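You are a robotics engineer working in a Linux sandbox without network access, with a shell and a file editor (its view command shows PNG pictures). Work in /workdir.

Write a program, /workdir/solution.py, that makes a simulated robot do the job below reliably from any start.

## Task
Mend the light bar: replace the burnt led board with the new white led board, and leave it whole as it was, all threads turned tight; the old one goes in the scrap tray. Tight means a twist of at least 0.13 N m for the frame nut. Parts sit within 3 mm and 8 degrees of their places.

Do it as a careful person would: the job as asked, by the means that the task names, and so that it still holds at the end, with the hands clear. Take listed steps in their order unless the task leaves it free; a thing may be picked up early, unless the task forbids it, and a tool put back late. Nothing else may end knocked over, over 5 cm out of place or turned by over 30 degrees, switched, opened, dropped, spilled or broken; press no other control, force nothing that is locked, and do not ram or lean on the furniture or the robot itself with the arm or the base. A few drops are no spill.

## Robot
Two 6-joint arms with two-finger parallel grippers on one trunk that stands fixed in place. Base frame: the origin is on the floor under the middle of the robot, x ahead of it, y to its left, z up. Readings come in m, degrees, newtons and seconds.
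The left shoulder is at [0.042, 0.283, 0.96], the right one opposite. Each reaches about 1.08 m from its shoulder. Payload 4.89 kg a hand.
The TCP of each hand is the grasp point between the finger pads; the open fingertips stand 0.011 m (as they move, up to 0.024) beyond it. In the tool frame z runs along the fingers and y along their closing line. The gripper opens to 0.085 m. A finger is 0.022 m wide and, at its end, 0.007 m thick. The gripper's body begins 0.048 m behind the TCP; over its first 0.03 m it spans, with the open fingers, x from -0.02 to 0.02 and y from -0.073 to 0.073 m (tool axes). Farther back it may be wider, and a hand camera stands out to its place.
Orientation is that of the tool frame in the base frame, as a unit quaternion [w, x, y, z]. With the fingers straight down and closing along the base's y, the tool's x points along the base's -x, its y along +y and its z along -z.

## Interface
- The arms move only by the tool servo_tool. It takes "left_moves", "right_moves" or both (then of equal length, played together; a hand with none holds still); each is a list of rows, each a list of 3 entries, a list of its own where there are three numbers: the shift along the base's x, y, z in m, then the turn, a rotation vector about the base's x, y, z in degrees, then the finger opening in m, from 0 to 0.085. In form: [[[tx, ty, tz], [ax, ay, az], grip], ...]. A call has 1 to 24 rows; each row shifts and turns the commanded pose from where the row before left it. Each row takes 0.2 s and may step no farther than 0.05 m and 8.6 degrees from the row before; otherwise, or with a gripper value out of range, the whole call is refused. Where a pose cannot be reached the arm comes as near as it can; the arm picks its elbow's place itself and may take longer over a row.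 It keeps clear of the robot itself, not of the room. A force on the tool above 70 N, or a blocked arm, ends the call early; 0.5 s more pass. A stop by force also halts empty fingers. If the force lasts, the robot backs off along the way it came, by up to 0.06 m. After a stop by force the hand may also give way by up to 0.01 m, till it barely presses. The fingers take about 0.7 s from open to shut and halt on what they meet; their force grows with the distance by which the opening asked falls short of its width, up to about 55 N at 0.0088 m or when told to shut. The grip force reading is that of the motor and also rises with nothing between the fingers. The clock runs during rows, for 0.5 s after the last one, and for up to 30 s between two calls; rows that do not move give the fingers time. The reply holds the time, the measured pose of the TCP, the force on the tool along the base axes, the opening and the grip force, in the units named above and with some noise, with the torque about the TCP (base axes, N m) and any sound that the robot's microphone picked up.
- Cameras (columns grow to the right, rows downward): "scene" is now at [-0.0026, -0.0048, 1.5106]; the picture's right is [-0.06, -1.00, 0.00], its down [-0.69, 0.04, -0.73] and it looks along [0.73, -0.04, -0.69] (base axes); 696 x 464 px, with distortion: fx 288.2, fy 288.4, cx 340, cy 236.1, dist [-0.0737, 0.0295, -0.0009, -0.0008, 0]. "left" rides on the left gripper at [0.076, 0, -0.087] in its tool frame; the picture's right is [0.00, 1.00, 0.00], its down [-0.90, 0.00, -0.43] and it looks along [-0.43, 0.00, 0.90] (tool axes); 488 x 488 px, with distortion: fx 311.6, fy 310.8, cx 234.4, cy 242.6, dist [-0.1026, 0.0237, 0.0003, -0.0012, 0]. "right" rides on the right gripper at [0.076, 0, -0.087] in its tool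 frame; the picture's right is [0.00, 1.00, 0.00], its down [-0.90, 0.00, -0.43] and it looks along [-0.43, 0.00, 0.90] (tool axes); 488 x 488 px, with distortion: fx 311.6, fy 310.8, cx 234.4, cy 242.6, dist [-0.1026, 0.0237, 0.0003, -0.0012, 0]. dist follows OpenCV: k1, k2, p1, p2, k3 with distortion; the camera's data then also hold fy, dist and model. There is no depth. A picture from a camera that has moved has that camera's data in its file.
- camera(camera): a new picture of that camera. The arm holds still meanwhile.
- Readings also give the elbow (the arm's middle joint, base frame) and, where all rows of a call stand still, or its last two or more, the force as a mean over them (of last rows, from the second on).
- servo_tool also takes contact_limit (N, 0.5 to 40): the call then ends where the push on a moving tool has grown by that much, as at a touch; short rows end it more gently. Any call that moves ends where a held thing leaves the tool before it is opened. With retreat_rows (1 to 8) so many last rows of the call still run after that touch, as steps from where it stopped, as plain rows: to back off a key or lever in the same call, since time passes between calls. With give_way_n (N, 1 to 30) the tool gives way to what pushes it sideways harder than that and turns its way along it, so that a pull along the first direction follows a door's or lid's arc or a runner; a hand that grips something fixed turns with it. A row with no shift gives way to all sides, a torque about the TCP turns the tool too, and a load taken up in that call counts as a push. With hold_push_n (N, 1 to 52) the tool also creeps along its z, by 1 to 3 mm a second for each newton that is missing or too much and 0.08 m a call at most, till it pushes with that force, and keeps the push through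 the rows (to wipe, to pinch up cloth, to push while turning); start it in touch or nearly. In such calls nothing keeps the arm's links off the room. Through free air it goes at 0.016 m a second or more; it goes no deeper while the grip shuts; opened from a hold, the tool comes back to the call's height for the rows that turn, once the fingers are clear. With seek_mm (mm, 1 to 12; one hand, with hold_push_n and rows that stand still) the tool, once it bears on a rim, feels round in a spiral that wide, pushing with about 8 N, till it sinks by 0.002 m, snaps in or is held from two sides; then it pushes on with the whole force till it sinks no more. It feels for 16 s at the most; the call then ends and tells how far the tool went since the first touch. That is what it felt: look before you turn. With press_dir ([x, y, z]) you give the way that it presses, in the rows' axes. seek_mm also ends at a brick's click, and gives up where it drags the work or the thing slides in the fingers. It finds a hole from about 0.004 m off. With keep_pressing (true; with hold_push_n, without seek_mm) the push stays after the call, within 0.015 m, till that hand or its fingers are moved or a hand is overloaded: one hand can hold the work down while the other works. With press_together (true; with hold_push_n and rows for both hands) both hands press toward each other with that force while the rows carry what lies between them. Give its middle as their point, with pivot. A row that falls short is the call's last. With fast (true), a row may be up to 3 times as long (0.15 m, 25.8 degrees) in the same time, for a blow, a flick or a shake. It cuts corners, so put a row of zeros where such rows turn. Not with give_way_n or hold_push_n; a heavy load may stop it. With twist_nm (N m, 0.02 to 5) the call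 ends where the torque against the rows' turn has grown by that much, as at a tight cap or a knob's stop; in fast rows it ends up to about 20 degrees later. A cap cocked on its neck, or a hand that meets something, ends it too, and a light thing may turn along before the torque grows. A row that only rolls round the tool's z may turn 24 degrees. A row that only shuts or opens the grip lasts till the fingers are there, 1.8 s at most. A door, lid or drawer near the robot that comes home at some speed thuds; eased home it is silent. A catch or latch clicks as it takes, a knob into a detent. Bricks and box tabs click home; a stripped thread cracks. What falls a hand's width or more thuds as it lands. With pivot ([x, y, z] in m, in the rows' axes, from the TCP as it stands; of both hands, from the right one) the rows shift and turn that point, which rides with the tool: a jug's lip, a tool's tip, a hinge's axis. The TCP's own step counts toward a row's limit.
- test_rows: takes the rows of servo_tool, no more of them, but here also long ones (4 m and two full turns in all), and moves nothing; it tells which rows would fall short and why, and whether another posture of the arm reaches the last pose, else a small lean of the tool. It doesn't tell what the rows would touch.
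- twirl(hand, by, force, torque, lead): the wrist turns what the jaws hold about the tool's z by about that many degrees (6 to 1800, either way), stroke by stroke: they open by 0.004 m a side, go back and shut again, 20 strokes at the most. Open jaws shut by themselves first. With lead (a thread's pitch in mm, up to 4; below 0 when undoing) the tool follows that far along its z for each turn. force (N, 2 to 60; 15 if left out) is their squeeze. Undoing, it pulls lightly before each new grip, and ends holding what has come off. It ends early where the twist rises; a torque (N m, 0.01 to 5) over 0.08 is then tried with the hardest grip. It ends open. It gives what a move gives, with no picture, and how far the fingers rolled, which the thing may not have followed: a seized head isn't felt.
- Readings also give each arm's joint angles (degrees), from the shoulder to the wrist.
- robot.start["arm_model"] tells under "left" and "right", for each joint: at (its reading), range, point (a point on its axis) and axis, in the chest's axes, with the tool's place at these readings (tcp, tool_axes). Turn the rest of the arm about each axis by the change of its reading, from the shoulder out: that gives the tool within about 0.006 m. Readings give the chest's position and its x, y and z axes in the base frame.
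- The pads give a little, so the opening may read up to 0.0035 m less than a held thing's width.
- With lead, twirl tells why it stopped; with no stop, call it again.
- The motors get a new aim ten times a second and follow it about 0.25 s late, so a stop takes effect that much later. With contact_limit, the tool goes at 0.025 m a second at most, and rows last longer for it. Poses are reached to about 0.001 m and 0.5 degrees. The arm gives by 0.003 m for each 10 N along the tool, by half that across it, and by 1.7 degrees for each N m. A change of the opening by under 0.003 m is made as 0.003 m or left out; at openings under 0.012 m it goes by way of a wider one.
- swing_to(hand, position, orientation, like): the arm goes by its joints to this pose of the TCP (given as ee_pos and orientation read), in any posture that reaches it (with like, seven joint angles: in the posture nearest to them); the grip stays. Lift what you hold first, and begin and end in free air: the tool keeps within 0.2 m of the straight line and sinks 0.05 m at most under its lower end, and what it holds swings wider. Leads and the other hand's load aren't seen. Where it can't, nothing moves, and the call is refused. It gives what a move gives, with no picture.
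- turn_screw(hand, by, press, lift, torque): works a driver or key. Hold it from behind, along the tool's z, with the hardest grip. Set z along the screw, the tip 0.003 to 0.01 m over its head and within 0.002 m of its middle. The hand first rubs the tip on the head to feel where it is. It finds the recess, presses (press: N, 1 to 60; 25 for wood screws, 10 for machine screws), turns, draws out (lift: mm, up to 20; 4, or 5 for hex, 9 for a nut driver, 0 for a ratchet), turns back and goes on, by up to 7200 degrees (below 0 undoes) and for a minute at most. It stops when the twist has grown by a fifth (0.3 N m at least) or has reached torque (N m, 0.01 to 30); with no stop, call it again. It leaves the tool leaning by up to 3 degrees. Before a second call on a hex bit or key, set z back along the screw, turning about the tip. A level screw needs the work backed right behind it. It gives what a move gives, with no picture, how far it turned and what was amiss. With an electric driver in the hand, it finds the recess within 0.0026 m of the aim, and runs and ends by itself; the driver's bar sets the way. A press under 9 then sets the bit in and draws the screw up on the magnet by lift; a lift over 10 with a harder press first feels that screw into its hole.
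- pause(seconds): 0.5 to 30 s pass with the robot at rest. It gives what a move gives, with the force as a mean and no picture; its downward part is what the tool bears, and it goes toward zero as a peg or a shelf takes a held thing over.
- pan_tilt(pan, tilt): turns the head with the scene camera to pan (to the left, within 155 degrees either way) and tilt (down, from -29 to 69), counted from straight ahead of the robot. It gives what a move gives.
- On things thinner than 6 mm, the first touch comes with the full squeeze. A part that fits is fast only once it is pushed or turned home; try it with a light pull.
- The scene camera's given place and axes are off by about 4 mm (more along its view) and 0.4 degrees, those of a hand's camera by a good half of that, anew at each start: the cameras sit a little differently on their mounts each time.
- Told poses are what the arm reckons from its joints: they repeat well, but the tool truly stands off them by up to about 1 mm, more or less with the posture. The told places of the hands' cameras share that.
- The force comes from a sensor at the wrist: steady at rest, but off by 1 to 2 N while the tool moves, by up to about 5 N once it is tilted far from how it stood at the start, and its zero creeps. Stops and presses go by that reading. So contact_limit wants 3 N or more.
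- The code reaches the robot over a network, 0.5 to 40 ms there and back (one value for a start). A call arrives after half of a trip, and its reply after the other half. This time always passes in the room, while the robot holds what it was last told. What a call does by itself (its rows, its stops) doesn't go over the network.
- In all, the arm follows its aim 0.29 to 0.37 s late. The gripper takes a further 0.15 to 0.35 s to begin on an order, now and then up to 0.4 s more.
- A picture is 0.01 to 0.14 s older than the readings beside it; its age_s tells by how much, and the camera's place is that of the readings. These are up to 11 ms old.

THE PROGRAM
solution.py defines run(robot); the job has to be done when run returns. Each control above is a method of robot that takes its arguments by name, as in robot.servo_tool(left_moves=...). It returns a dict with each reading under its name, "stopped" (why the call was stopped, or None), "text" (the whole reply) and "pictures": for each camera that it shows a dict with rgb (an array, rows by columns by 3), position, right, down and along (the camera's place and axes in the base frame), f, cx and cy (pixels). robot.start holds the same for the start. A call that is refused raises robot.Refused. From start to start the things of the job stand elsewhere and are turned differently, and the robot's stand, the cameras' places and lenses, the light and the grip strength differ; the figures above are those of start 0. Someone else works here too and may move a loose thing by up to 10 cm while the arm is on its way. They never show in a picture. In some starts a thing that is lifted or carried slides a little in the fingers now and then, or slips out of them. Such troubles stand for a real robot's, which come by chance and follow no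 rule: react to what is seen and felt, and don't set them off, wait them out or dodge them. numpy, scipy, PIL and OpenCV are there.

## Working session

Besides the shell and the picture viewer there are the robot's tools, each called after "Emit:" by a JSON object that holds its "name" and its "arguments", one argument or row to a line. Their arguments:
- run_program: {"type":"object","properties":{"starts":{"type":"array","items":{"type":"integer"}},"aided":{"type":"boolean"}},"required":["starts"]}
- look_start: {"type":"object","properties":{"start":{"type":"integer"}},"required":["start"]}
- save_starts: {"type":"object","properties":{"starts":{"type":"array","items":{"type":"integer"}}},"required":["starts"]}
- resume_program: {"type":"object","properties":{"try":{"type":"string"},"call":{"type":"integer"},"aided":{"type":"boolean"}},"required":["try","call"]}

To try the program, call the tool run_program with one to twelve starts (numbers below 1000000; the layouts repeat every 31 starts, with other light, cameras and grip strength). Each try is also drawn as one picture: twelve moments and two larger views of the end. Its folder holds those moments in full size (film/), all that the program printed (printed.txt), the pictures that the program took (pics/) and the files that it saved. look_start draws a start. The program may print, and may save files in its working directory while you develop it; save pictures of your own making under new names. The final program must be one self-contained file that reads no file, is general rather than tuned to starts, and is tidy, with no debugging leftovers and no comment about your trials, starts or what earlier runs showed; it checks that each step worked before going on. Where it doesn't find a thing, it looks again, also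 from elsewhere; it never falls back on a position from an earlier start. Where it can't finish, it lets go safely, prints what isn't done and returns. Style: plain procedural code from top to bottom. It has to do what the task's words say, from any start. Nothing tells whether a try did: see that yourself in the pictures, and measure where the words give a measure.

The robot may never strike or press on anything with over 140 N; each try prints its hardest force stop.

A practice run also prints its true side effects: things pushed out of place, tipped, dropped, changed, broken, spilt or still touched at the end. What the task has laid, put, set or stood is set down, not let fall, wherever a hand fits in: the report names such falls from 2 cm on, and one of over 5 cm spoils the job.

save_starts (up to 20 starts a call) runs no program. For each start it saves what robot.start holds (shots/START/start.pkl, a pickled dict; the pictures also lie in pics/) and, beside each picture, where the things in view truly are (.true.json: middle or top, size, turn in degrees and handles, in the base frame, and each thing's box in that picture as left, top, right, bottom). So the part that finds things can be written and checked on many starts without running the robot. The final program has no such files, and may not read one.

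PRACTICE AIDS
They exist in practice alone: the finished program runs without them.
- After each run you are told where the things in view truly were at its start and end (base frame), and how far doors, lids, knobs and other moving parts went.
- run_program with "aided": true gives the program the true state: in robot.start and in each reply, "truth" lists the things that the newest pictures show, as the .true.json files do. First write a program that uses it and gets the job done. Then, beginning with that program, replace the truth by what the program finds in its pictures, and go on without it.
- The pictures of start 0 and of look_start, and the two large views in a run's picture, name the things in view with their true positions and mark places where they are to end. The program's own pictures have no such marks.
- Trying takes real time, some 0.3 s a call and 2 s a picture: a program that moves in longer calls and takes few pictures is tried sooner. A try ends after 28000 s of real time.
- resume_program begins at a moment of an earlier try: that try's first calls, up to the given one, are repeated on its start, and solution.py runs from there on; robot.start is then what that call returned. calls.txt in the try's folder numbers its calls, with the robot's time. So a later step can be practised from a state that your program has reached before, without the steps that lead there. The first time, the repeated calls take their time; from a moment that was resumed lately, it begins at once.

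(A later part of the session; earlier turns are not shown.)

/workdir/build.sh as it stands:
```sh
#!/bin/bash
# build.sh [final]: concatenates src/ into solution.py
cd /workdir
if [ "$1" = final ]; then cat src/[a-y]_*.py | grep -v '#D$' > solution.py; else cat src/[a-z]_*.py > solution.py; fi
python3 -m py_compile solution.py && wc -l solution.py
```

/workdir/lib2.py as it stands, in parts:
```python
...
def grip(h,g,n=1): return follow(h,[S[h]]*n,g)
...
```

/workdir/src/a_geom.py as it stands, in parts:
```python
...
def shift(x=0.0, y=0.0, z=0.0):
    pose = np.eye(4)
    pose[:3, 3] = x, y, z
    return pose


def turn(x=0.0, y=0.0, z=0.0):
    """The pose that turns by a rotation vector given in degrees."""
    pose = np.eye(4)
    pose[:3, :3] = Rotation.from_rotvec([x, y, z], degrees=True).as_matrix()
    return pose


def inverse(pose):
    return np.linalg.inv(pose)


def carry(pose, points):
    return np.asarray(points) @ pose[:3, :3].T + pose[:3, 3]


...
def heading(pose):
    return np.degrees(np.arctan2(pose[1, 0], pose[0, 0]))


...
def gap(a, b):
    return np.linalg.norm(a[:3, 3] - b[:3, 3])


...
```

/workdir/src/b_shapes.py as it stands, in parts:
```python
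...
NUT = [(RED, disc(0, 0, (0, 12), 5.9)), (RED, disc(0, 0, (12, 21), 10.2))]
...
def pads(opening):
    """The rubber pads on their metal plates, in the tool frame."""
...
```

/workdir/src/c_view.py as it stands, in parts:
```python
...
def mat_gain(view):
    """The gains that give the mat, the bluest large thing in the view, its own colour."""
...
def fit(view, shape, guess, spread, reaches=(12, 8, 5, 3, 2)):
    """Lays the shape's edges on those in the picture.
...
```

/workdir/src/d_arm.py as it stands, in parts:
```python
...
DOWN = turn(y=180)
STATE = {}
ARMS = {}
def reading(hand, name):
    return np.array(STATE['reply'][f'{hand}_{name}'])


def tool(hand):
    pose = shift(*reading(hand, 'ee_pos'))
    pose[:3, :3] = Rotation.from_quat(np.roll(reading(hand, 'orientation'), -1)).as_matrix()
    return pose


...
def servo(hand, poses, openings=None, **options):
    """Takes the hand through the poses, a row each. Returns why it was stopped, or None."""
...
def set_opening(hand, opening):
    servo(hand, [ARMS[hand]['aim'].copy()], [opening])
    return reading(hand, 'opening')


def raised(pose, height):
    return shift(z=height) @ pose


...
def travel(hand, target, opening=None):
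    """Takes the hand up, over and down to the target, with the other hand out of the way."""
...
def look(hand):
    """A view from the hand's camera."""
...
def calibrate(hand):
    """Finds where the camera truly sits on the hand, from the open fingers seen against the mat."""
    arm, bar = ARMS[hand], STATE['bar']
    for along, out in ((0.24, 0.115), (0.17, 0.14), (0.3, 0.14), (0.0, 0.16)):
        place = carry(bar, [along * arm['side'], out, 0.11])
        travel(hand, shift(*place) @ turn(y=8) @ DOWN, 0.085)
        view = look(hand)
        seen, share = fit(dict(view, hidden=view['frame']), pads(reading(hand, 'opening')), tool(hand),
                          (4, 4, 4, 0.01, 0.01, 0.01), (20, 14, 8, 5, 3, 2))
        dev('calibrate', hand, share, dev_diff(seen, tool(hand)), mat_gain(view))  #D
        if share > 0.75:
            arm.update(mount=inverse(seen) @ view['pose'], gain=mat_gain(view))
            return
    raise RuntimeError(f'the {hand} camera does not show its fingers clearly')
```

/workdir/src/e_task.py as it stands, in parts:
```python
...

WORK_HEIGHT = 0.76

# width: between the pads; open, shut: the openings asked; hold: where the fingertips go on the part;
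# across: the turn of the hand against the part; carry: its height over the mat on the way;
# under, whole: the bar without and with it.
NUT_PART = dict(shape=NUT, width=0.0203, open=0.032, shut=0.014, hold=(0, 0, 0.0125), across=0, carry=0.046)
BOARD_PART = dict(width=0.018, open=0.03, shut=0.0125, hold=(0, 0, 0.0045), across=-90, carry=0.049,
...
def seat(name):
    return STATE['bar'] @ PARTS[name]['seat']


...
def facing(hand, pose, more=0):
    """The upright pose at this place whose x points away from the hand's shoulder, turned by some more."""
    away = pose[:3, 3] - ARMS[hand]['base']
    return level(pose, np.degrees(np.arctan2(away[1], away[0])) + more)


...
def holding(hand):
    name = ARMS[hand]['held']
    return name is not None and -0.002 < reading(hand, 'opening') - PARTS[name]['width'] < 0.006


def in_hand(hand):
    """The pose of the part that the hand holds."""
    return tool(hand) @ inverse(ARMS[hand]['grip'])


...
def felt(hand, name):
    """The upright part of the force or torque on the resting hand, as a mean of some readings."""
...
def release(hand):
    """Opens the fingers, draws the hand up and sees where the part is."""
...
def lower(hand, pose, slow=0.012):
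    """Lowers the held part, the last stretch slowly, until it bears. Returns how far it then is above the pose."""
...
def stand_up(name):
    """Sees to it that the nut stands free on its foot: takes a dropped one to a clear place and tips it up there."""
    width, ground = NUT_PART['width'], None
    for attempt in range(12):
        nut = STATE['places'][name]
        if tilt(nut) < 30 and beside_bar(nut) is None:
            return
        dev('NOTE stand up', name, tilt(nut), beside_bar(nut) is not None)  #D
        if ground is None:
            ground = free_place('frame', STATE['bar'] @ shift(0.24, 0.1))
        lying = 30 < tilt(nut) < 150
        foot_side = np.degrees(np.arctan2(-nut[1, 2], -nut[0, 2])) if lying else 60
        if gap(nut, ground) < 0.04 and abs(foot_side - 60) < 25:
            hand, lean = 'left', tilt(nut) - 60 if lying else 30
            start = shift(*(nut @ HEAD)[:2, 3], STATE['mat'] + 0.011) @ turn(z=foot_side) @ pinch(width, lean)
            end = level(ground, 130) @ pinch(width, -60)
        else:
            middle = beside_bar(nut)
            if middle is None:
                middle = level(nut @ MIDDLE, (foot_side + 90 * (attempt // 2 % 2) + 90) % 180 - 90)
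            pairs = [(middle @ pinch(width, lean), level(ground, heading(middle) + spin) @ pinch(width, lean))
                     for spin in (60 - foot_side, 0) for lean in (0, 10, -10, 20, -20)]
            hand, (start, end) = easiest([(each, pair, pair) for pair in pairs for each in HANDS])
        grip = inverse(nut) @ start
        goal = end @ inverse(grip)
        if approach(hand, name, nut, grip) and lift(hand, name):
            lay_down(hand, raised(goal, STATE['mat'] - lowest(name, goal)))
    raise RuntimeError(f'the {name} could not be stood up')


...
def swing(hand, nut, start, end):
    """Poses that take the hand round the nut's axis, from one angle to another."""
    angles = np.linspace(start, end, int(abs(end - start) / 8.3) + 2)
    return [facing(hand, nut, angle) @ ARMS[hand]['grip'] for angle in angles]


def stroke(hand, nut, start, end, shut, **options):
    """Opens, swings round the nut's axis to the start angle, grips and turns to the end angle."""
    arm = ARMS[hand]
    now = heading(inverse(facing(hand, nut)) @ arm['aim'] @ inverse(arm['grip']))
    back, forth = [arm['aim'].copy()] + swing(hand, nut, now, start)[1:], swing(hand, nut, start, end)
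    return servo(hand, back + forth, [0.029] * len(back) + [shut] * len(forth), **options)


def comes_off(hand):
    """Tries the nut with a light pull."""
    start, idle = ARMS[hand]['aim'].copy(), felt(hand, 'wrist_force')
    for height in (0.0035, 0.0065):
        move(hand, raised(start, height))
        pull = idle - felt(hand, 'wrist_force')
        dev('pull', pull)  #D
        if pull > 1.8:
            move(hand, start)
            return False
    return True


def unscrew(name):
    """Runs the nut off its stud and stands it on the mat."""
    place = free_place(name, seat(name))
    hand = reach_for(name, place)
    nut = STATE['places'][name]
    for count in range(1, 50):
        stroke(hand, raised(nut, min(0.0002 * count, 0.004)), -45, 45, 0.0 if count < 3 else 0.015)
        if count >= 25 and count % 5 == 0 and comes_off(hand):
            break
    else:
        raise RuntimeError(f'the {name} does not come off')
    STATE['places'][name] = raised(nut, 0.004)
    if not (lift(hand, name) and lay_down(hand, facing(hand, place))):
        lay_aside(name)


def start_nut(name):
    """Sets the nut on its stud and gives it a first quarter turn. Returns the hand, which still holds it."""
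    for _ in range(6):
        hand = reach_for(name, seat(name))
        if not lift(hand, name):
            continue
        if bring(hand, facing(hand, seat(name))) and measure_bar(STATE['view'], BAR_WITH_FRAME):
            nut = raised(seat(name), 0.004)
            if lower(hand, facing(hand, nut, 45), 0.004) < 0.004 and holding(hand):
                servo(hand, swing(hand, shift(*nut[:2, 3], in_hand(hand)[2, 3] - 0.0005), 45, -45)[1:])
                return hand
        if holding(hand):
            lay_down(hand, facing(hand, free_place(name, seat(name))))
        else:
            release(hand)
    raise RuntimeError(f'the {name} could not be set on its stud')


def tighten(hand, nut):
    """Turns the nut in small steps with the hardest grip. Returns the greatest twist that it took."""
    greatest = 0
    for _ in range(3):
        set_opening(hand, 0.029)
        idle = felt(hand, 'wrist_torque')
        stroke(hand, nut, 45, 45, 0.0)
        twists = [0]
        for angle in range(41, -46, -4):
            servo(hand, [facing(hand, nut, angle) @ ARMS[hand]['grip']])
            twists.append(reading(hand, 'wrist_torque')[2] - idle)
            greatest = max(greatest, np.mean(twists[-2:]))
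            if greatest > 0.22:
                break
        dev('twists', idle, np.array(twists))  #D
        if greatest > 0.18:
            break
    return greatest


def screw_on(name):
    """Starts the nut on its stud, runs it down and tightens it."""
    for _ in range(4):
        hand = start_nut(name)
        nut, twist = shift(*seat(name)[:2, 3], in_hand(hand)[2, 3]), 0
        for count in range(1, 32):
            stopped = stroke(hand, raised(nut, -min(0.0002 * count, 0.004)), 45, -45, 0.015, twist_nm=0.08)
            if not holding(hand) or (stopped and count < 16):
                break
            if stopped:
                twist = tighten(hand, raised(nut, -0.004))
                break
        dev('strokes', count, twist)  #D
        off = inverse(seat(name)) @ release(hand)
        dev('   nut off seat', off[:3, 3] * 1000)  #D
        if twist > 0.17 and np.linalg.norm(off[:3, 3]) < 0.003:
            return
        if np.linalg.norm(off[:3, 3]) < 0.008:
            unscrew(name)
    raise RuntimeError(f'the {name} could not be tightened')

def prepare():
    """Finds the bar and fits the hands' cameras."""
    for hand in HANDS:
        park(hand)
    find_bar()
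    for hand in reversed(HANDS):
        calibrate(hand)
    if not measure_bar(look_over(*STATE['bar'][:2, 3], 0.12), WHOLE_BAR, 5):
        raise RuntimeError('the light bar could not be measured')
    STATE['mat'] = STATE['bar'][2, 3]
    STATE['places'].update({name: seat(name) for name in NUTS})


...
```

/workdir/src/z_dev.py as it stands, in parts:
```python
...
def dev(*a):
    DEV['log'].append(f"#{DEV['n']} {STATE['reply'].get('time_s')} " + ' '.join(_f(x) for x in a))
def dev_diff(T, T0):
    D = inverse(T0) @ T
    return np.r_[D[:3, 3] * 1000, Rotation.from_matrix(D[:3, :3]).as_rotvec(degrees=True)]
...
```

```bash
cd /workdir && grep -H 'twists' runs/026*/log.txt | sed 's/runs.026_//; s/.log.txt//' | cut -c1-200; echo; awk '/===== screw_on left/{f=1} f' runs/026_start13/log.txt | grep -A22 -m1 'lowered' | cut -c1-150; awk '/===== screw_on right/{f=1} f' runs/026_start29/log.txt | grep -A42 -m1 'lowered' | cut -c1-150
```

```text
start12:#369 1007.1 twists -0.01 [0.00 0.10 0.11 0.13 0.20 0.21 0.22 0.21 0.26]
start13:#321 889.1 twists 0.00 [0.00 0.09 0.15 0.17 0.17 0.23 0.27]
start18:#326 913.9 twists -0.01 [0.00 0.04 0.10 0.11 0.15 0.18 0.16 0.23 0.28]
start18:#385 1113.9 twists 0.02 [0.00 0.08 0.11 0.11 0.13 0.21 0.20 0.21 0.14 0.09 0.04 0.23 0.26]
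start20:#327 940.9 twists -0.02 [0.00 0.15 0.15 0.17 0.18 0.14 0.10 0.04 0.20 0.24 0.26]
start20:#381 1142.5 twists -0.00 [0.00 0.12 0.14 0.15 0.18 0.20 0.25]
start22:#323 911.5 twists 0.04 [0.00 0.13 0.10 0.09 0.11 0.18 0.21 0.23 0.29]
start22:#376 1105.2 twists 0.01 [0.00 0.14 0.20 0.22 0.16 0.22 0.30]
start23:#320 916.9 twists 0.00 [0.00 0.12 0.15 0.20 0.20 0.25]
start23:#373 1118.4 twists 0.04 [0.00 0.13 0.13 0.16 0.17 0.27 0.20]
start24:#322 888.9 twists 0.04 [0.00 0.08 0.11 0.10 0.15 0.20 0.21 0.26]
start24:#377 1079.2 twists 0.05 [0.00 0.00 0.12 0.13 0.14 0.14 0.20 0.21 0.29]
start27:#344 987.8 twists 0.00 [0.00 0.12 0.10 0.09 0.18 0.17 0.21 0.16 0.10 0.10 0.24 0.30]
start27:#397 1192.1 twists 0.01 [0.00 0.10 0.11 0.19 0.19 0.25]
start29:#328 908.9 twists 0.00 [0.00 0.12 0.12 0.09 0.20 0.15 0.09 -0.02 0.17 0.23 0.20 0.19 0.33]
start29:#382 1113.9 twists 0.03 [0.00 0.12 0.12 0.19 0.18 0.27]
start30:#323 905.2 twists -0.02 [0.00 0.12 0.12 0.15 0.18 0.21 0.13 0.07 0.15 0.28 0.26]
start30:#425 1213.1 twists 0.04 [0.00 0.06 0.09 0.11 0.15 0.16 0.18 0.27]
start5:#342 915.5 twists -0.01 [0.00 0.10 0.11 0.13 0.20 0.17 0.21 0.25]
start5:#395 1109.0 twists -0.01 [0.00 0.10 0.12 0.19 0.15 0.28 0.18]
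start6:#392 1011.5 twists 0.02 [0.00 0.08 0.13 0.11 0.18 0.16 0.22 0.19 0.16 0.10 0.06 0.10 0.25 0.28]
start6:#450 1228.8 twists 0.03 [0.00 0.07 0.07 0.09 0.16 0.20 0.14 0.10 0.06 0.12 0.20 0.24]

#287 729.2 lowered 1.14 [-0.15 0.61 -1.14 -0.01 0.23 0.06]
#288 732.0       . l 11  [920.60 225.00 833.10] e [-0.10 -0.50 0.30] op 19.90 F [-0.50 -0.30 -0.50] Tz 0.03 el 35.10  
#289 738.6       . l 24 {'twist_nm': 0.08} [920.60 225.70 832.60] e [-0.10 0.20 -0.30] op 20.70 F [-0.40 2.40 0.30] Tz 0.01 el 34.80  
#290 745.2       . l 24 {'twist_nm': 0.08} [920.50 225.70 832.50] e [-0.20 0.20 -0.20] op 19.90 F [-0.50 3.10 -0.40] Tz 0.01 el 35.20  
#291 751.9       . l 24 {'twist_nm': 0.08} [920.50 225.50 832.30] e [-0.20 0.00 -0.20] op 20.70 F [-0.70 3.70 -0.80] Tz 0.01 el 35.20  
#292 758.5       . l 24 {'twist_nm': 0.08} [920.50 225.50 832.10] e [-0.20 0.00 -0.20] op 19.90 F [-0.40 3.30 -1.00] Tz 0.02 el 35.00  
#293 764.9       . l 24 {'twist_nm': 0.08} [920.30 225.40 831.80] e [-0.40 -0.10 -0.30] op 20.70 F [-0.10 2.70 -0.50] Tz 0.01 el 35.60  
#294 771.7       . l 24 {'twist_nm': 0.08} [920.20 225.60 831.60] e [-0.50 0.10 -0.30] op 19.90 F [-0.50 2.80 -0.40] Tz 0.03 el 35.50  
#295 778.3       . l 24 {'twist_nm': 0.08} [920.30 225.60 831.30] e [-0.40 0.10 -0.40] op 20.70 F [-0.70 3.00 -0.40] Tz 0.02 el 35.40  
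#296 785.0       . l 24 {'twist_nm': 0.08} [920.50 225.60 830.90] e [-0.20 0.10 -0.60] op 19.90 F [-0.90 2.60 -0.50] Tz 0.02 el 34.80  
#297 791.6       . l 24 {'twist_nm': 0.08} [920.30 225.60 831.10] e [-0.40 0.10 -0.20] op 20.70 F [0.20 3.40 0.00] Tz 0.03 el 35.50  
#298 798.0       . l 24 {'twist_nm': 0.08} [920.40 225.50 830.80] e [-0.30 0.00 -0.30] op 19.90 F [-0.10 2.80 -0.30] Tz 0.03 el 35.30  
#299 804.6       . l 24 {'twist_nm': 0.08} [920.40 225.60 830.40] e [-0.30 0.10 -0.50] op 20.70 F [-1.00 2.70 -0.20] Tz 0.03 el 35.00  
#300 811.3       . l 24 {'twist_nm': 0.08} [920.50 225.90 830.10] e [-0.20 0.40 -0.60] op 19.90 F [-0.60 3.20 -0.80] Tz 0.01 el 35.20  
#301 817.9       . l 24 {'twist_nm': 0.08} [920.40 225.90 829.70] e [-0.30 0.40 -0.80] op 20.70 F [1.00 2.40 0.00] Tz 0.02 el 35.60  
#302 824.5       . l 24 {'twist_nm': 0.08} [920.40 225.90 829.90] e [-0.30 0.40 -0.40] op 19.90 F [1.20 2.80 -0.80] Tz 0.03 el 35.70  
#303 831.3       . l 24 {'twist_nm': 0.08} [920.40 225.60 829.40] e [-0.30 0.10 -0.70] op 20.70 F [0.20 3.20 0.50] Tz 0.03 el 35.50  
#304 837.9       . l 24 {'twist_nm': 0.08} [920.10 225.80 828.90] e [-0.60 0.30 -1.00] op 19.90 F [-0.60 1.90 -0.60] Tz 0.01 el 35.80  
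#305 844.5       . l 24 {'twist_nm': 0.08} [920.50 225.30 829.00] e [-0.20 -0.20 -0.70] op 20.70 F [0.10 2.90 0.00] Tz 0.00 el 35.70  
#306 851.2       . l 24 {'twist_nm': 0.08} [920.60 225.60 829.00] e [-0.10 0.10 -0.50] op 19.90 F [0.60 2.50 0.10] Tz 0.02 el 35.60  
#307 857.8       . l 24 {'twist_nm': 0.08} [920.50 226.10 828.50] e [-0.20 0.60 -0.80] op 20.70 F [-3.10 2.20 0.10] Tz 0.01 el 35.70  
#308 864.6       . l 24 {'twist_nm': 0.08} [920.30 225.60 828.10] e [-0.40 0.10 -1.00] op 19.90 F [0.50 3.00 -0.60] Tz 0.02 el 35.40  
#309 871.3       . l 24 {'twist_nm': 0.08} [920.30 225.50 828.60] e [-0.40 0.00 -0.50] op 20.70 F [0.80 2.70 0.10] Tz 0.02 el 35.80  
#348 940.7 lowered 0.68 [-0.03 0.14 -0.68 -0.11 -0.08 0.39]
#349 943.5       . r 11  [869.10 -96.70 832.80] e [-0.30 -0.30 0.70] op 20.00 F [0.40 0.50 2.90] Tz 0.04 el 41.10  
#350 951.0       . r 24 {'twist_nm': 0.08} [869.00 -96.20 832.50] e [-0.40 0.20 -0.10] op 20.80 F [-3.80 -0.40 -0.10] Tz 0.06 el 40.30  
#351 957.6       . r 24 {'twist_nm': 0.08} [868.90 -96.30 832.50] e [-0.50 0.10 0.10] op 20.00 F [-1.20 0.80 -0.20] Tz 0.04 el 40.70  
#352 964.4       . r 24 {'twist_nm': 0.08} [869.20 -96.30 832.40] e [-0.20 0.10 0.20] op 20.80 F [-2.90 0.60 0.50] Tz 0.06 el 40.50  
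#353 971.1       . r 24 {'twist_nm': 0.08} [868.90 -96.40 832.30] e [-0.50 -0.00 0.30] op 20.00 F [0.00 1.60 0.10] Tz 0.03 el 41.00  
#354 978.1       . r 24 {'twist_nm': 0.08} [868.80 -96.20 832.00] e [-0.60 0.20 0.20] op 20.80 F [-1.40 0.30 0.60] Tz 0.04 el 40.90  
#355 985.1       . r 24 {'twist_nm': 0.08} [868.90 -96.30 831.60] e [-0.50 0.10 -0.00] op 20.00 F [0.40 1.30 0.20] Tz 0.03 el 40.80  
#356 992.5       . r 24 {'twist_nm': 0.08} [869.00 -96.40 831.10] e [-0.40 -0.00 -0.30] op 20.80 F [-1.20 0.60 0.50] Tz 0.06 el 40.90  
#357 999.2       . r 24 {'twist_nm': 0.08} [868.90 -96.30 831.50] e [-0.50 0.10 0.30] op 20.00 F [-1.40 1.40 0.00] Tz 0.06 el 40.80  
#358 1006.7       . r 24 {'twist_nm': 0.08} [869.30 -96.60 830.30] e [-0.10 -0.20 -0.70] op 20.80 F [-0.60 0.00 0.20] Tz 0.03 el 41.00  
#359 1014.1       . r 24 {'twist_nm': 0.08} [868.90 -96.10 831.80] e [-0.50 0.30 1.00] op 20.00 F [-0.50 2.90 1.20] Tz 0.01 el 41.20  
#360 1021.8       . r 24 {'twist_nm': 0.08} [869.00 -96.50 830.60] e [-0.40 -0.10 -0.00] op 20.80 F [0.10 0.80 0.60] Tz 0.04 el 41.40  
#361 1028.4       . r 24 {'twist_nm': 0.08} [869.00 -96.30 830.60] e [-0.40 0.10 0.20] op 20.00 F [-0.30 0.70 0.10] Tz 0.03 el 40.80  
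#362 1035.6       . r 24 {'twist_nm': 0.08} [868.80 -96.30 830.70] e [-0.60 0.10 0.50] op 20.80 F [-0.70 2.10 1.70] Tz 0.05 el 41.20  
#363 1042.5       . r 24 {'twist_nm': 0.08} [868.90 -96.20 830.00] e [-0.50 0.20 -0.00] op 20.00 F [-0.80 1.10 0.20] Tz 0.04 el 41.00  
#364 1049.3       . r 24 {'twist_nm': 0.08} [869.00 -96.30 830.10] e [-0.40 0.10 0.30] op 20.80 F [-0.60 1.00 -0.40] Tz 0.06 el 41.00  
#365 1055.9       . r 24 {'twist_nm': 0.08} [869.20 -96.40 829.70] e [-0.20 -0.00 0.10] op 20.00 F [-0.10 1.10 0.00] Tz 0.05 el 41.10  
#366 1062.8       . r 24 {'twist_nm': 0.08} [869.00 -96.20 829.70] e [-0.40 0.20 0.30] op 20.80 F [-0.20 1.30 -0.40] Tz 0.02 el 40.70  
#367 1069.4       . r 24 {'twist_nm': 0.08} [868.70 -96.30 829.30] e [-0.70 0.10 0.10] op 20.00 F [-1.50 1.20 -0.10] Tz 0.05 el 41.30  
#368 1076.2       . r 24 {'twist_nm': 0.08} [868.80 -96.10 829.50] e [-0.60 0.30 0.50] op 20.80 F [-3.80 -0.20 0.10] Tz 0.04 el 40.70  
#369 1083.0       . r 24 {'twist_nm': 0.08} [868.90 -96.40 828.80] e [-0.50 -0.00 -0.00] op 20.00 F [-0.40 0.10 0.10] Tz 0.05 el 41.00  
#370 1089.9       . r 24 {'twist_nm': 0.08} [868.90 -96.40 828.90] e [-0.50 -0.00 0.10] op 20.80 F [-0.20 1.10 0.10] Tz 0.05 el 40.90  
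#371 1096.7       . r 24 {'twist_nm': 0.08} [868.70 -96.10 828.90] e [-0.70 0.30 0.10] op 20.00 F [-4.00 1.30 0.80] Tz 0.06 el 40.90  
#372 1102.3       . r 24 {'twist_nm': 0.08} [868.90 -97.70 829.10] e  op 20.80 F [-0.30 -0.40 -0.30] Tz -0.07 el 42.20 STOP stopped in row 20 (right h
#373 1103.5       . r 1  [868.90 -97.70 829.10] e [0.00 0.00 0.00] op 28.80 F [-0.90 0.50 0.30] Tz 0.03 el 42.20  
#377 1109.8       . r 8  [869.70 -98.10 828.70] e [-0.20 0.30 -0.10] op 20.80 F [-0.40 0.10 0.20] Tz 0.07 el 41.40  
#378 1110.6       . r 1  [869.60 -98.10 828.70] e [-0.20 0.20 -0.10] op 20.80 F [-1.10 -1.50 1.30] Tz 0.15 el 41.50  
#379 1111.5       . r 1  [869.50 -98.00 828.70] e [-0.30 0.30 -0.10] op 20.80 F [-1.20 -1.10 -0.50] Tz 0.15 el 41.60  
#380 1112.3       . r 1  [869.40 -98.00 828.70] e [-0.30 0.20 -0.10] op 20.80 F [-1.00 -1.40 0.50] Tz 0.22 el 41.70  
#381 1113.1       . r 1  [869.30 -97.90 828.70] e [-0.30 0.20 -0.10] op 20.80 F [-0.60 0.10 0.80] Tz 0.21 el 41.80  
#382 1113.9       . r 1  [869.20 -97.80 828.70] e [-0.30 0.20 -0.10] op 20.80 F [-0.90 -0.40 -0.40] Tz 0.30 el 41.90  
#382 1113.9 twists 0.03 [0.00 0.12 0.12 0.19 0.18 0.27]
#382 1113.9 strokes 23 0.22
#383 1115.2       . r 1  [869.20 -97.80 828.70] e [-0.30 0.20 -0.10] op 32.40 F [-0.80 -0.60 -0.30] Tz 0.04 el 41.90  
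#384 1117.0       . r 6  [869.00 -98.10 873.70] e [-0.50 -0.10 -0.10] op 32.40 F [-0.20 0.10 -0.60] Tz 0.04 el 38.90  
#386 1118.0    nut fits [0.85 0.86 0.37 0.68 0.41 0.43 0.40 0.86 0.39]
#386 1118.0 sight right nut 0.85 0.99 1.00 [0.8703 -0.0972 0.7920 h47.8 t0.0] err [0.34 -0.15 -0.53] dyaw 23.8 tilt 0
#386 1118.0    nut off seat [-0.03 0.31 0.76]
#387 1119.5       . l 1  [499.80 449.60 1050.30] e [-0.20 -0.40 0.30] op 44.00 F [0.30 -0.30 0.00] Tz 0.00 el 111.40  
#388 1120.7       . r 1  [869.00 -98.10 873.50] e [-0.50 -0.10 -0.30] op 44.40 F [-0.20 -0.30 -0.70] Tz 0.03 el 38.90  
#389 1124.7       . r 17  [499.30 -450.30 1049.60] e [-0.70 -0.30 -0.40] op 44.40 F [-0.30 -0.20 0.40] Tz 0.02 el 111.60  
```

```bash
cd /workdir && for d in runs/026_* runs/023_*; do echo -n "$(basename $d) "; grep -m1 'measure bar' $d/log.txt | sed 's/.*measure bar//' | tr '\n' ' '; grep -B1 -m1 'measure bar' $d/log.txt | head -1 | awk '{print $4}' | tr '\n' ' '; grep 'calibrate' $d/log.txt | awk '{print $4,$6,$7,$8}' | tr '\n' ' '; echo; done; echo; for d in runs/026_*; do echo -n "$(basename $d) "; awk '/===== screw_on/{f=1} f' $d/log.txt | grep -B4 'measure bar' | grep -E 'measure bar|  \. ' | sed 's/.*err//; s/dyaw.*//; s/.*  \. \(.\).*/\1/' | head -4| tr '\n' ' '; awk '/===== screw_on/{f=1} f' $d/log.txt | grep lowered | head -2 | awk '{print $4}' | tr '\n' ' '; echo; done
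```

```text
026_start12  0.82 0.98 [0.8703 0.0896 0.7583 h90.1 t0.0] err [0.31 -0.41 -1.67] dyaw 0.1 tilt 0 l right [-2.64 -0.98 -1.13 left [-0.70 -0.17 0.30 
026_start13  0.79 0.96 [0.9209 0.1394 0.7591 h90.2 t0.0] err [0.88 -0.61 -0.91] dyaw 0.2 tilt 0 l right [3.19 -0.10 -1.78 left [-0.57 -1.36 3.07 
026_start18  0.82 0.97 [0.8202 0.1404 0.7591 h90.3 t0.0] err [0.17 0.42 -0.87] dyaw 0.3 tilt 0 l right [-3.39 -1.89 4.86 left [-0.45 -0.67 0.35 
026_start20  0.84 0.98 [0.8208 0.0396 0.7590 h90.1 t0.0] err [0.80 -0.40 -0.96] dyaw 0.1 tilt 0 l right [-0.47 0.43 -0.23 left [2.06 1.43 1.36 
026_start22  0.94 0.94 [0.7706 0.1899 0.7584 h90.1 t0.0] err [0.60 -0.06 -1.57] dyaw 0.1 tilt 0 l right [-0.42 -2.22 -5.13 left [1.11 0.99 -2.58 
026_start23  0.89 0.97 [0.8713 0.0897 0.7592 h89.9 t0.0] err [1.31 -0.25 -0.79] dyaw -0.1 tilt 0 l right [1.07 -1.47 -1.10 left [-2.45 1.37 0.09 
026_start24  0.90 0.96 [0.7714 0.1397 0.7597 h89.7 t0.0] err [1.38 -0.33 -0.31] dyaw -0.3 tilt 0 l right [1.35 3.51 0.08 left [-1.12 -0.23 1.87 
026_start27  0.81 0.96 [0.8707 0.0403 0.7594 h90.1 t0.0] err [0.70 0.30 -0.65] dyaw 0.1 tilt 0 l right [0.38 -3.32 -5.06 right [0.64 -3.30 -4.96 left [2.14 0.87 1.79 
026_start29  0.81 0.96 [0.8699 -0.0101 0.7589 h90.2 t0.0] err [-0.14 -0.07 -1.09] dyaw 0.2 tilt 0 r right [1.36 0.35 -1.17 left [-0.47 -0.80 -0.10 
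026_start30  0.95 0.96 [0.8703 -0.0093 0.7594 h90.2 t0.0] err [0.25 0.66 -0.55] dyaw 0.2 tilt 0 r right [0.07 -0.19 -1.79 left [1.08 2.61 1.92 
026_start5  0.85 0.95 [0.8201 0.1893 0.7585 h89.7 t0.0] err [0.10 -0.68 -1.46] dyaw -0.3 tilt 0 l right [1.74 0.83 0.33 left [0.52 0.85 0.96 
026_start6  0.86 0.96 [0.8704 0.0890 0.7594 h90.1 t0.0] err [0.41 -0.99 -0.64] dyaw 0.1 tilt 0 l right [1.08 -0.05 -3.22 left [0.58 0.03 -4.20 
023_start66  0.77 0.96 [0.8702 0.0892 0.7593 h89.9 t0.0] err [0.20 -0.81 -0.75] dyaw -0.1 tilt 0 l right [-3.04 1.17 0.33 left [1.77 -1.84 -2.23 
023_start69  0.87 0.97 [0.8708 0.1398 0.7598 h90.0 t0.0] err [0.76 -0.20 -0.23] dyaw -0.0 tilt 0 l right [-0.66 0.97 -0.89 left [2.50 0.23 -2.66 
023_start71  0.93 0.97 [0.8200 0.0899 0.7587 h90.0 t0.0] err [0.04 -0.15 -1.30] dyaw 0.0 tilt 0 l right [0.82 0.20 -2.34 left [1.98 0.26 -1.15 
023_start72  0.82 0.97 [0.8202 0.0399 0.7589 h90.0 t0.0] err [0.19 -0.11 -1.13] dyaw 0.0 tilt 0 l right [0.81 1.43 0.63 left [1.34 -1.98 -0.57 
023_start73  0.77 0.96 [0.8700 0.0897 0.7592 h89.9 t0.0] err [0.02 -0.31 -0.79] dyaw -0.1 tilt 0 l right [1.45 -0.78 -2.60 left [-1.99 1.74 5.16 
023_start77  0.94 0.97 [0.8705 0.0403 0.7591 h90.1 t0.0] err [0.51 0.25 -0.91] dyaw 0.1 tilt 0 l right [1.10 -1.05 -2.09 left [-0.51 1.04 -0.27 
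023_start78  0.81 0.97 [0.8195 0.0892 0.7589 h89.7 t0.0] err [-0.48 -0.76 -1.07] dyaw -0.3 tilt 0 l right [5.05 1.34 -3.13 left [0.00 -1.71 2.25 
023_start79  0.86 0.97 [0.8202 0.1897 0.7582 h90.1 t0.0] err [0.22 -0.32 -1.79] dyaw 0.1 tilt 0 l right [-0.62 1.65 -0.10 left [-0.44 -1.47 2.49 
023_start81  0.81 0.97 [0.8213 0.0396 0.7582 h90.0 t0.0] err [1.28 -0.40 -1.81] dyaw 0.0 tilt 0 l right [5.05 1.06 -6.11 left [-2.15 -0.56 4.13 
023_start83  0.83 0.97 [0.8206 0.0395 0.7595 h90.4 t0.0] err [0.64 -0.51 -0.46] dyaw 0.4 tilt 0 l right [1.07 -0.54 -1.98 left [-0.33 -2.46 -1.81 
023_start87  0.81 0.96 [0.9198 0.1893 0.7588 h90.0 t0.0] err [-0.16 -0.70 -1.25] dyaw -0.0 tilt 0 l right [-4.10 -3.96 2.89 left [0.23 -2.46 -1.13 
023_start88  0.83 0.97 [0.9205 0.1892 0.7585 h89.9 t0.0] err [0.55 -0.77 -1.47] dyaw -0.1 tilt 0 l right [4.17 -0.61 -0.63 left [1.47 0.06 -2.79 

026_start12 l  [0.61 -0.09 -1.88]  l  [0.42 -1.42 -2.09]  0.84 2.27 
026_start13 l  [1.41 -0.02 -1.41]  l  [0.61 -1.07 -2.12]  1.14 2.86 
026_start18 l  [0.44 0.67 -1.44]  l  [-0.17 0.29 -0.60]  1.26 0.07 
026_start20 l  [0.40 -1.48 -0.56]  r  [0.87 -0.71 -1.15]  1.24 1.11 
026_start22 l  [0.15 -0.11 -1.89]  l  [-0.09 0.33 -2.16]  0.36 0.80 
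026_start23 l  [0.69 -0.44 -1.27]  l  [0.92 -1.05 -1.47]  1.21 2.01 
026_start24 l  [0.39 -0.60 -0.57]  l  [1.04 -0.59 -0.42]  1.23 0.64 
026_start27 l  [-0.05 0.25 -0.58]  r  [0.95 -0.53 -0.96]  0.53 0.51 
026_start29 l  [0.18 -0.90 -1.39]  r  [-0.19 -0.12 -1.79]  1.41 0.68 
026_start30 l  [-0.19 -0.49 -0.88]  r  [0.33 0.28 -1.09]  1.75 2.42 
026_start5 l  [-0.67 -0.56 -1.83]  l  [-0.32 -1.44 -1.29]  1.18 0.34 
026_start6 l  [0.24 -0.30 -0.78]  l  [-0.46 -1.24 -1.22]  1.05 -0.48 
```

```bash
cd /workdir && python3 - <<'E'
import glob,collections,numpy as np
D=collections.defaultdict(list)
for f in glob.glob('runs/026_*/log.txt')+glob.glob('runs/023_*/log.txt'):
    step=None
    for l in open(f):
        w=l.split()
        if '=====' in l: step=' '.join(w[3:])
        elif w[2]=='lowered': D[step].append(float(w[3]))
        elif 'nut off seat' in l: D['off z'].append(float(w[-1].strip(']')))
for k,v in D.items(): print(k,len(v),np.round(np.percentile(v,[0,10,50,90]),1),np.round(sorted(v)[-5:],1))
print(np.round(sorted(D['off z']),1))
E
python3 ev.py 026 2>&1 | cut -c1-170 | grep -v 'start1[23]' | head -70
```

```text
unscrew left nut 24 [-0.2  0.4  0.7  1. ] [0.9 1.  1.  1.  1.1]
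unscrew right nut 23 [-0.7 -0.3  0.4  1. ] [0.7 1.  1.  1.  1.2]
lay_aside frame 23 [0.2 0.4 0.9 1. ] [1.  1.  1.  1.2 1.2]
lay_aside diffuser 23 [-0.3 -0.2  0.3  0.9] [0.7 0.9 0.9 1.  1.6]
scrap burnt board 23 [-0.2  0.1  0.6  1.2] [0.9 1.1 1.2 1.6 1.6]
put_on white board 23 [0.  0.3 0.5 0.6] [0.6 0.6 0.6 0.8 0.8]
put_on diffuser 23 [-0.6 -0.4  0.2  0.9] [0.8 0.8 0.9 1.2 1.4]
put_on frame 23 [-0.3  0.1  0.3  0.8] [0.7 0.7 0.8 0.8 1.2]
screw_on left nut 30 [-0.5  0.5  1.   1.4] [1.4 1.4 1.8 1.8 2. ]
off z 51 [-11.8  -0.1   0.8   5.6] [6.  6.1 6.2 6.6 6.8]
screw_on right nut 43 [-0.8  0.1  1.3  2.8] [2.8 2.8 2.9 3.1 3.3]
make_ready white board 1 [2.1 2.1 2.1 2.1] [2.1]
[-11.8  -0.7  -0.6  -0.5  -0.2  -0.1  -0.1  -0.1  -0.    0.    0.1   0.1
   0.2   0.2   0.2   0.2   0.2   0.4   0.4   0.6   0.7   0.7   0.7   0.8
   0.8   0.8   0.9   0.9   0.9   0.9   1.    1.2   1.2   1.2   1.3   1.3
   1.4   1.4   1.8   1.9   2.    2.1   2.6   4.6   5.    5.6   6.    6.1
   6.2   6.6   6.8]
-- runs/026_start5
  [unscrew right nut] #120 434.7 pull 0.73
  [unscrew right nut] #124 438.6 pull 0.67
  [put_on diffuser] #241 649.8 STOP stopped in row 4 (left hand): the held thing left the tool; the commanded pose is now the measured one
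  [put_on diffuser] #241 649.8 LOST diffuser
  [put_on diffuser] #245 653.6 sight diffuser 0.68 0.95 1.00 [0.8213 0.3736 0.7629 h88.0 t0.0] err [-0.66 -16.42 -1.08] dyaw -0.0 tilt 2
  [put_on diffuser] #245 653.6 measure bar 0.39 0.56 [0.8187 0.1897 0.7585 h89.6 t0.0] err [-1.26 -1.31 -1.52] dyaw -0.4 tilt 0
  [put_on diffuser] #245 653.6 measure bar 0.51 0.66 [0.8187 0.1853 0.7585 h89.5 t0.0] err [-1.31 -5.70 -1.47] dyaw -0.5 tilt 0
  [screw_on left nut] #304 748.9 measure bar 0.58 0.92 [0.8193 0.1904 0.7582 h89.6 t0.0] err [-0.67 -0.56 -1.83] dyaw -0.4 tilt 0
-- runs/026_start6
  [unscrew left nut] #54 215.0 pull 0.43
  [unscrew left nut] #58 219.0 pull 0.40
  [unscrew right nut] #116 424.9 pull 0.43
  [lay_aside frame] #140 459.3 STOP stopped in row 8 (left hand): the held thing left the tool; the commanded pose is now the measured one
  [lay_aside frame] #140 459.3 LOST frame
  [put_on white board] #221 612.4 STOP stopped in row 11 (right hand): the held thing left the tool; the commanded pose is now the measured one
  [put_on white board] #221 612.4 LOST white board
  [screw_on left nut] #295 743.5 search left nut
   ... 13
  [make_ready white board] #46 112.8 NOTE lay flat right [0.8968 -0.0620 0.7971 h-111.4 t56.0] (np.float64(41.96838853834219), np.float64(-144.0090020590518)) (np.float64
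  [make_ready white board] #60 148.9 slid [-0.02 0.15 -2.55 0.00 -2.00 -0.04]
  [unscrew left nut] #108 345.2 pull 0.50
  [unscrew left nut] #112 349.1 pull 0.90
  [screw_on right nut] #439 1231.4 slid [-0.32 -0.02 -3.75 0.00 0.36 -0.00]
  [screw_on right nut] #510 1459.1 pull -0.40
  [screw_on right nut] #514 1463.0 pull -0.70
  [screw_on right nut] #518 1465.6 slid [-0.12 -0.02 -3.45 -0.00 0.06 -0.00]
   ... 13
  [unscrew right nut] #120 438.1 pull 0.90
  [unscrew right nut] #124 441.9 pull 0.83
  [screw_on right nut] #340 916.7 lowered 2.86 [-0.78 0.95 -2.75 -0.02 0.19 0.16]
  [screw_on right nut] #394 1119.6 slid [-0.42 -0.07 -3.42 0.01 0.44 0.00]
  [screw_on right nut] #419 1155.0 measure bar 0.61 0.96 [0.9218 0.1374 0.7579 h89.9 t0.0] err [0.81 -1.62 -2.06] dyaw -0.1 tilt 0
  [screw_on right nut] #468 1354.5 pull 0.60
  [screw_on right nut] #472 1358.4 pull 0.73
  [screw_on right nut] #476 1361.6 slid [-1.12 -0.08 -3.02 0.01 -0.23 -0.00]
   ... 14
-- runs/026_start18
  [unscrew left nut] #62 237.0 pull 0.57
  [unscrew right nut] #120 445.8 pull 0.87
  [unscrew right nut] #124 449.7 pull 0.60
  [lay_aside diffuser] #175 539.7 slid [0.56 0.00 -4.36 -0.05 -3.34 0.13]
  [screw_on right nut] #342 936.6 measure bar 0.60 0.95 [0.8198 0.1393 0.7594 h90.0 t0.0] err [-0.17 0.29 -0.60] dyaw -0.0 tilt 0
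-- runs/026_start20
  [screw_on right nut] #344 969.1 measure bar 0.62 0.93 [0.8219 0.0383 0.7588 h89.8 t0.0] err [0.87 -0.71 -1.15] dyaw -0.2 tilt 0
-- runs/026_start22
  [unscrew left nut] #62 231.4 pull 0.60
  [unscrew left nut] #66 235.2 pull 0.53
  [unscrew right nut] #120 436.4 pull 0.57
  [unscrew right nut] #124 440.2 pull -0.37
  [put_on diffuser] #231 638.9 measure bar 0.73 0.86 [0.7693 0.1894 0.7589 h90.2 t0.0] err [-1.65 -0.65 -1.10] dyaw 0.2 tilt 0
  [screw_on right nut] #339 933.8 measure bar 0.63 0.90 [0.7709 0.1893 0.7578 h89.8 t0.0] err [-0.09 0.33 -2.16] dyaw -0.2 tilt 0
-- runs/026_start23
  [unscrew left nut] #62 237.9 pull 0.37
  [unscrew left nut] #66 241.8 pull 0.57
  [unscrew right nut] #124 451.2 pull 0.73
-- runs/026_start24
  [unscrew left nut] #62 228.7 pull 0.90
  [unscrew left nut] #66 232.5 pull 0.37
  [unscrew right nut] #124 434.9 pull 0.53
-- runs/026_start27
  [] #10 19.5 calibrate right 0.73 [0.38 -3.32 -5.06 -0.00 0.00 0.00] [1.25 1.31 1.38]
  [] #13 22.4 calibrate right 0.78 [0.64 -3.30 -4.96 -0.00 -0.00 0.00] [1.32 1.38 1.44]
  [unscrew left nut] #65 245.9 pull 0.37
  [unscrew right nut] #124 464.0 pull 3.10
  [unscrew right nut] #137 507.6 pull 0.43
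  [screw_on left nut] #302 804.1 measure bar 0.56 0.90 [0.8700 0.0403 0.7594 h90.0 t0.0] err [-0.05 0.25 -0.58] dyaw 0.0 tilt 0
  [screw_on right nut] #361 1016.1 measure bar 0.47 0.93 [0.8699 0.0395 0.7590 h89.6 t0.0] err [0.95 -0.53 -0.96] dyaw -0.4 tilt 0
-- runs/026_start29
  [unscrew left nut] #61 230.8 pull -0.43
```

```bash
cd /workdir && python3 - <<'E'
p='src/e_task.py'; s=open(p).read()
a=s.index("def stroke(hand"); b=s.index("def comes_off")
s=s[:a]+'''def regrip(hand, nut, angle, opening):
    """Opens, swings round the nut's axis to the angle and shuts the fingers to that opening."""
    arm = ARMS[hand]
    now = heading(inverse(facing(hand, nut)) @ arm['aim'] @ inverse(arm['grip']))
    poses = [arm['aim'].copy()] + swing(hand, nut, now, angle)
    servo(hand, poses + poses[-1:], [NUT_PART['clear']] * len(poses) + [opening])


'''+s[b:]
s=s.replace('''    angles = np.linspace(start, end, int(abs(end - start) / 8.3) + 2)
''','''    angles = np.linspace(start, end, int(abs(end - start) / 8.3) + 2)[1:]
''')
s=s.replace('''    nut = STATE['places'][name]
    for count in range(1, 50):
        stroke(hand, raised(nut, min(0.0002 * count, 0.004)), -45, 45, 0.0 if count < 3 else 0.015)
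''','''    start = STATE['places'][name]
    for count in range(1, 50):
        nut = raised(start, min(0.0002 * count, 0.004))
        regrip(hand, nut, -45, 0.0 if count < 3 else NUT_PART['turn'])
        servo(hand, swing(hand, nut, -45, 45))
''')
s=s.replace("    STATE['places'][name] = raised(nut, 0.004)\n    if not (lift","    STATE['places'][name] = nut\n    if not (lift")
s=s.replace("if lower(hand, facing(hand, nut, 45), 0.004) < 0.004 and holding(hand):","if lower(hand, facing(hand, nut, 45), 0.005) < 0.006 and holding(hand):")
s=s.replace("in_hand(hand)[2, 3] - 0.0005), 45, -45)[1:])","in_hand(hand)[2, 3] - 0.0005), 45, -45))")
a=s.index("def tighten(hand"); b=s.index("def prepare")
s=s[:a]+'''def tighten(hand, nut):
    """Gives the nut up to a quarter turn in small steps, with the hardest grip. Returns the greatest twist."""
    regrip(hand, nut, 45, NUT_PART['clear'])
    idle = felt(hand, 'wrist_torque')
    set_opening(hand, 0.0)
    twists, greatest = [0], 0
    for angle in range(41, -46, -4):
        servo(hand, [facing(hand, nut, angle) @ ARMS[hand]['grip']])
        twists.append(reading(hand, 'wrist_torque')[2] - idle)
        greatest = max(greatest, np.mean(twists[-2:]))
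        if greatest > AIMED_TWIST:
            break
    dev('twists', idle, np.array(twists))  #D
    return greatest


def screw_on(name):
    """Starts the nut on its stud, runs it down and tightens it. One that binds early is taken off again."""
    for _ in range(4):
        hand = start_nut(name)
        start, twist = shift(*seat(name)[:2, 3], in_hand(hand)[2, 3]), 0
        for count in range(1, 31):
            nut = raised(start, -min(0.0002 * count, 0.004))
            regrip(hand, nut, 45, NUT_PART['turn'])
            if holding(hand) and (count > 24 or servo(hand, swing(hand, nut, 45, -45), twist_nm=0.1)):
                twist = max(twist, tighten(hand, nut))
            if twist > AIMED_TWIST or not holding(hand):
                break
        dev('strokes', count, twist)  #D
        off = gap(release(hand), seat(name))
        dev('   nut off seat', off * 1000)  #D
        if twist > LEAST_TWIST and off < (0.005 if count >= 16 else 0.0025):
            return
        if off < 0.01:
            unscrew(name)
    raise RuntimeError(f'the {name} could not be tightened')


'''+s[b:]
s=s.replace("WORK_HEIGHT = 0.76\n","WORK_HEIGHT = 0.76\nAIMED_TWIST, LEAST_TWIST = 0.235, 0.17\n")
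s=s.replace("NUT_PART = dict(shape=NUT, width=0.0203, open=0.032, shut=0.014, hold=(0, 0, 0.0125), across=0, carry=0.046)",
"NUT_PART = dict(shape=NUT, width=0.0203, open=0.032, shut=0.014, clear=0.029, turn=0.015, hold=(0, 0, 0.0125),\n                across=0, carry=0.046)")
s=s.replace("# width: between the pads; open, shut: the openings asked;","# width: between the pads; open, shut, clear, turn: the openings asked;")
open(p,'w').write(s)
p='src/d_arm.py'; s=open(p).read()
a=s.index("    arm, bar = ARMS[hand], STATE['bar']\n    for along")
s=s[:a]+'''    arm, results = ARMS[hand], []
    for along, out in ((0.24, 0.115), (0.17, 0.14), (0.3, 0.14), (0.0, 0.16)):
        place = carry(STATE['bar'], [along * arm['side'], out, 0.11])
        travel(hand, shift(*place) @ turn(y=8) @ DOWN, 0.085)
        view = look(hand)
        seen, share = fit(dict(view, hidden=view['frame']), pads(reading(hand, 'opening')), tool(hand),
                          (4, 4, 4, 0.01, 0.01, 0.01), (20, 14, 8, 5, 3, 2))
        dev('calibrate', hand, share, dev_diff(seen, tool(hand)), mat_gain(view))  #D
        results.append((share, inverse(seen) @ view['pose'], mat_gain(view)))
        if share > 0.75:
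            break
    share, arm['mount'], arm['gain'] = max(results, key=lambda result: result[0])
    if share < 0.5:
        raise RuntimeError(f'the {hand} camera does not show its fingers clearly')

'''
open(p,'w').write(s)
E
grep -n 'stroke(' src/e_task.py; ./build.sh; grep -h calibrate runs/0{18,20,21,22,23,26}*/log.txt | awk '{print $5}' | sort -n | head -12 | tr '\n' ' '; cat ev.py
```

```text
1337 solution.py
0.62 0.73 0.78 0.79 0.85 0.86 0.90 0.93 0.93 0.93 0.93 0.94 """ev.py RUN [maxline]: the unusual events in each try of a run"""
import sys,glob,re
for d in sorted(glob.glob(f'runs/{sys.argv[1]}_start*'),key=lambda d:int(d.split('start')[1])):
    try: L=open(d+'/log.txt').read().split('\n')
    except OSError: print('--',d,'no log'); continue
    print('--',d); step=''; out=[]; n={}
    for l in L:
        w=l.split()
        if len(w)<3: continue
        if w[2]=='=====':
            step=' '.join(w[3:]); n={}
            if len(sys.argv)>2 and sys.argv[2] in step: break
            continue
        k=w[2]; n[k]=n.get(k,0)+1; show=False
        nums=[float(x) for x in re.findall(r'-?\d+\.\d+',' '.join(w[2:]))]
        if k=='LOST' and 'screw_on' not in step: show=True
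        if k=='search' and not (n[k]==1 and w[3] in('tray','white')): show=True
        if k=='slid' and (max(map(abs,nums[:3]))>1.6 or max(map(abs,nums[3:]))>3): show=True
        if k=='lowered' and abs(nums[0])>2.5: show=True
        if k=='pull' and abs(nums[0])>0.35: show=True
        if k=='calibrate' and nums[0]<0.85: show=True
        if k=='sight' and 'err' in l:
            e=[float(x) for x in re.search(r'err \[(.*?)\]',l).group(1).split()]
            if nums[0]>.5 and nums[1]>.5 and nums[2]>.3 and (nums[0]<0.62 or max(map(abs,e))>2.5): show=True
        if k=='measure' and (nums[0]<0.65 or 'err' in l and max(abs(float(x)) for x in re.search(r'err \[(.*?)\]',l).group(1).split()[:2])>1.5): show=True
        if k=='.' and ('STOP' in l and 'as much as' not in l and 'torque grew' not in l): show=True; l=w[0]+' '+w[1]+' '+l[l.index('STOP'):]
        elif k=='.' and re.search(r"\['",l): show=True; l=w[0]+' '+w[1]+' '+l[l.index("['"):]
        elif k=='.' and ' e [' in l and max(abs(float(x)) for x in re.search(r' e \[(.*?)\]',l).group(1).split())>3: show=True
        if k=='NOTE': show=True
        if show: out.append(f'  [{step}] '+' '.join(l.split())[:150])
    for o in out[:int(sys.argv[3]) if len(sys.argv)>3 else 8]: print(o)
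    if len(out)>8: print('   ...',len(out))
```

```bash
cd /workdir
sed -i "s/if k=='pull' and abs(nums\[0\])>0.35/if k=='pull' and abs(nums[0])>1.2/; s/if k=='NOTE': show=True/if k=='NOTE' or k=='strokes' and not 21<=int(w[3])<=23 or k=='twists' and n[k]>1: show=True/" ev.py; grep -c dev_ solution.py
```

```text
11
```

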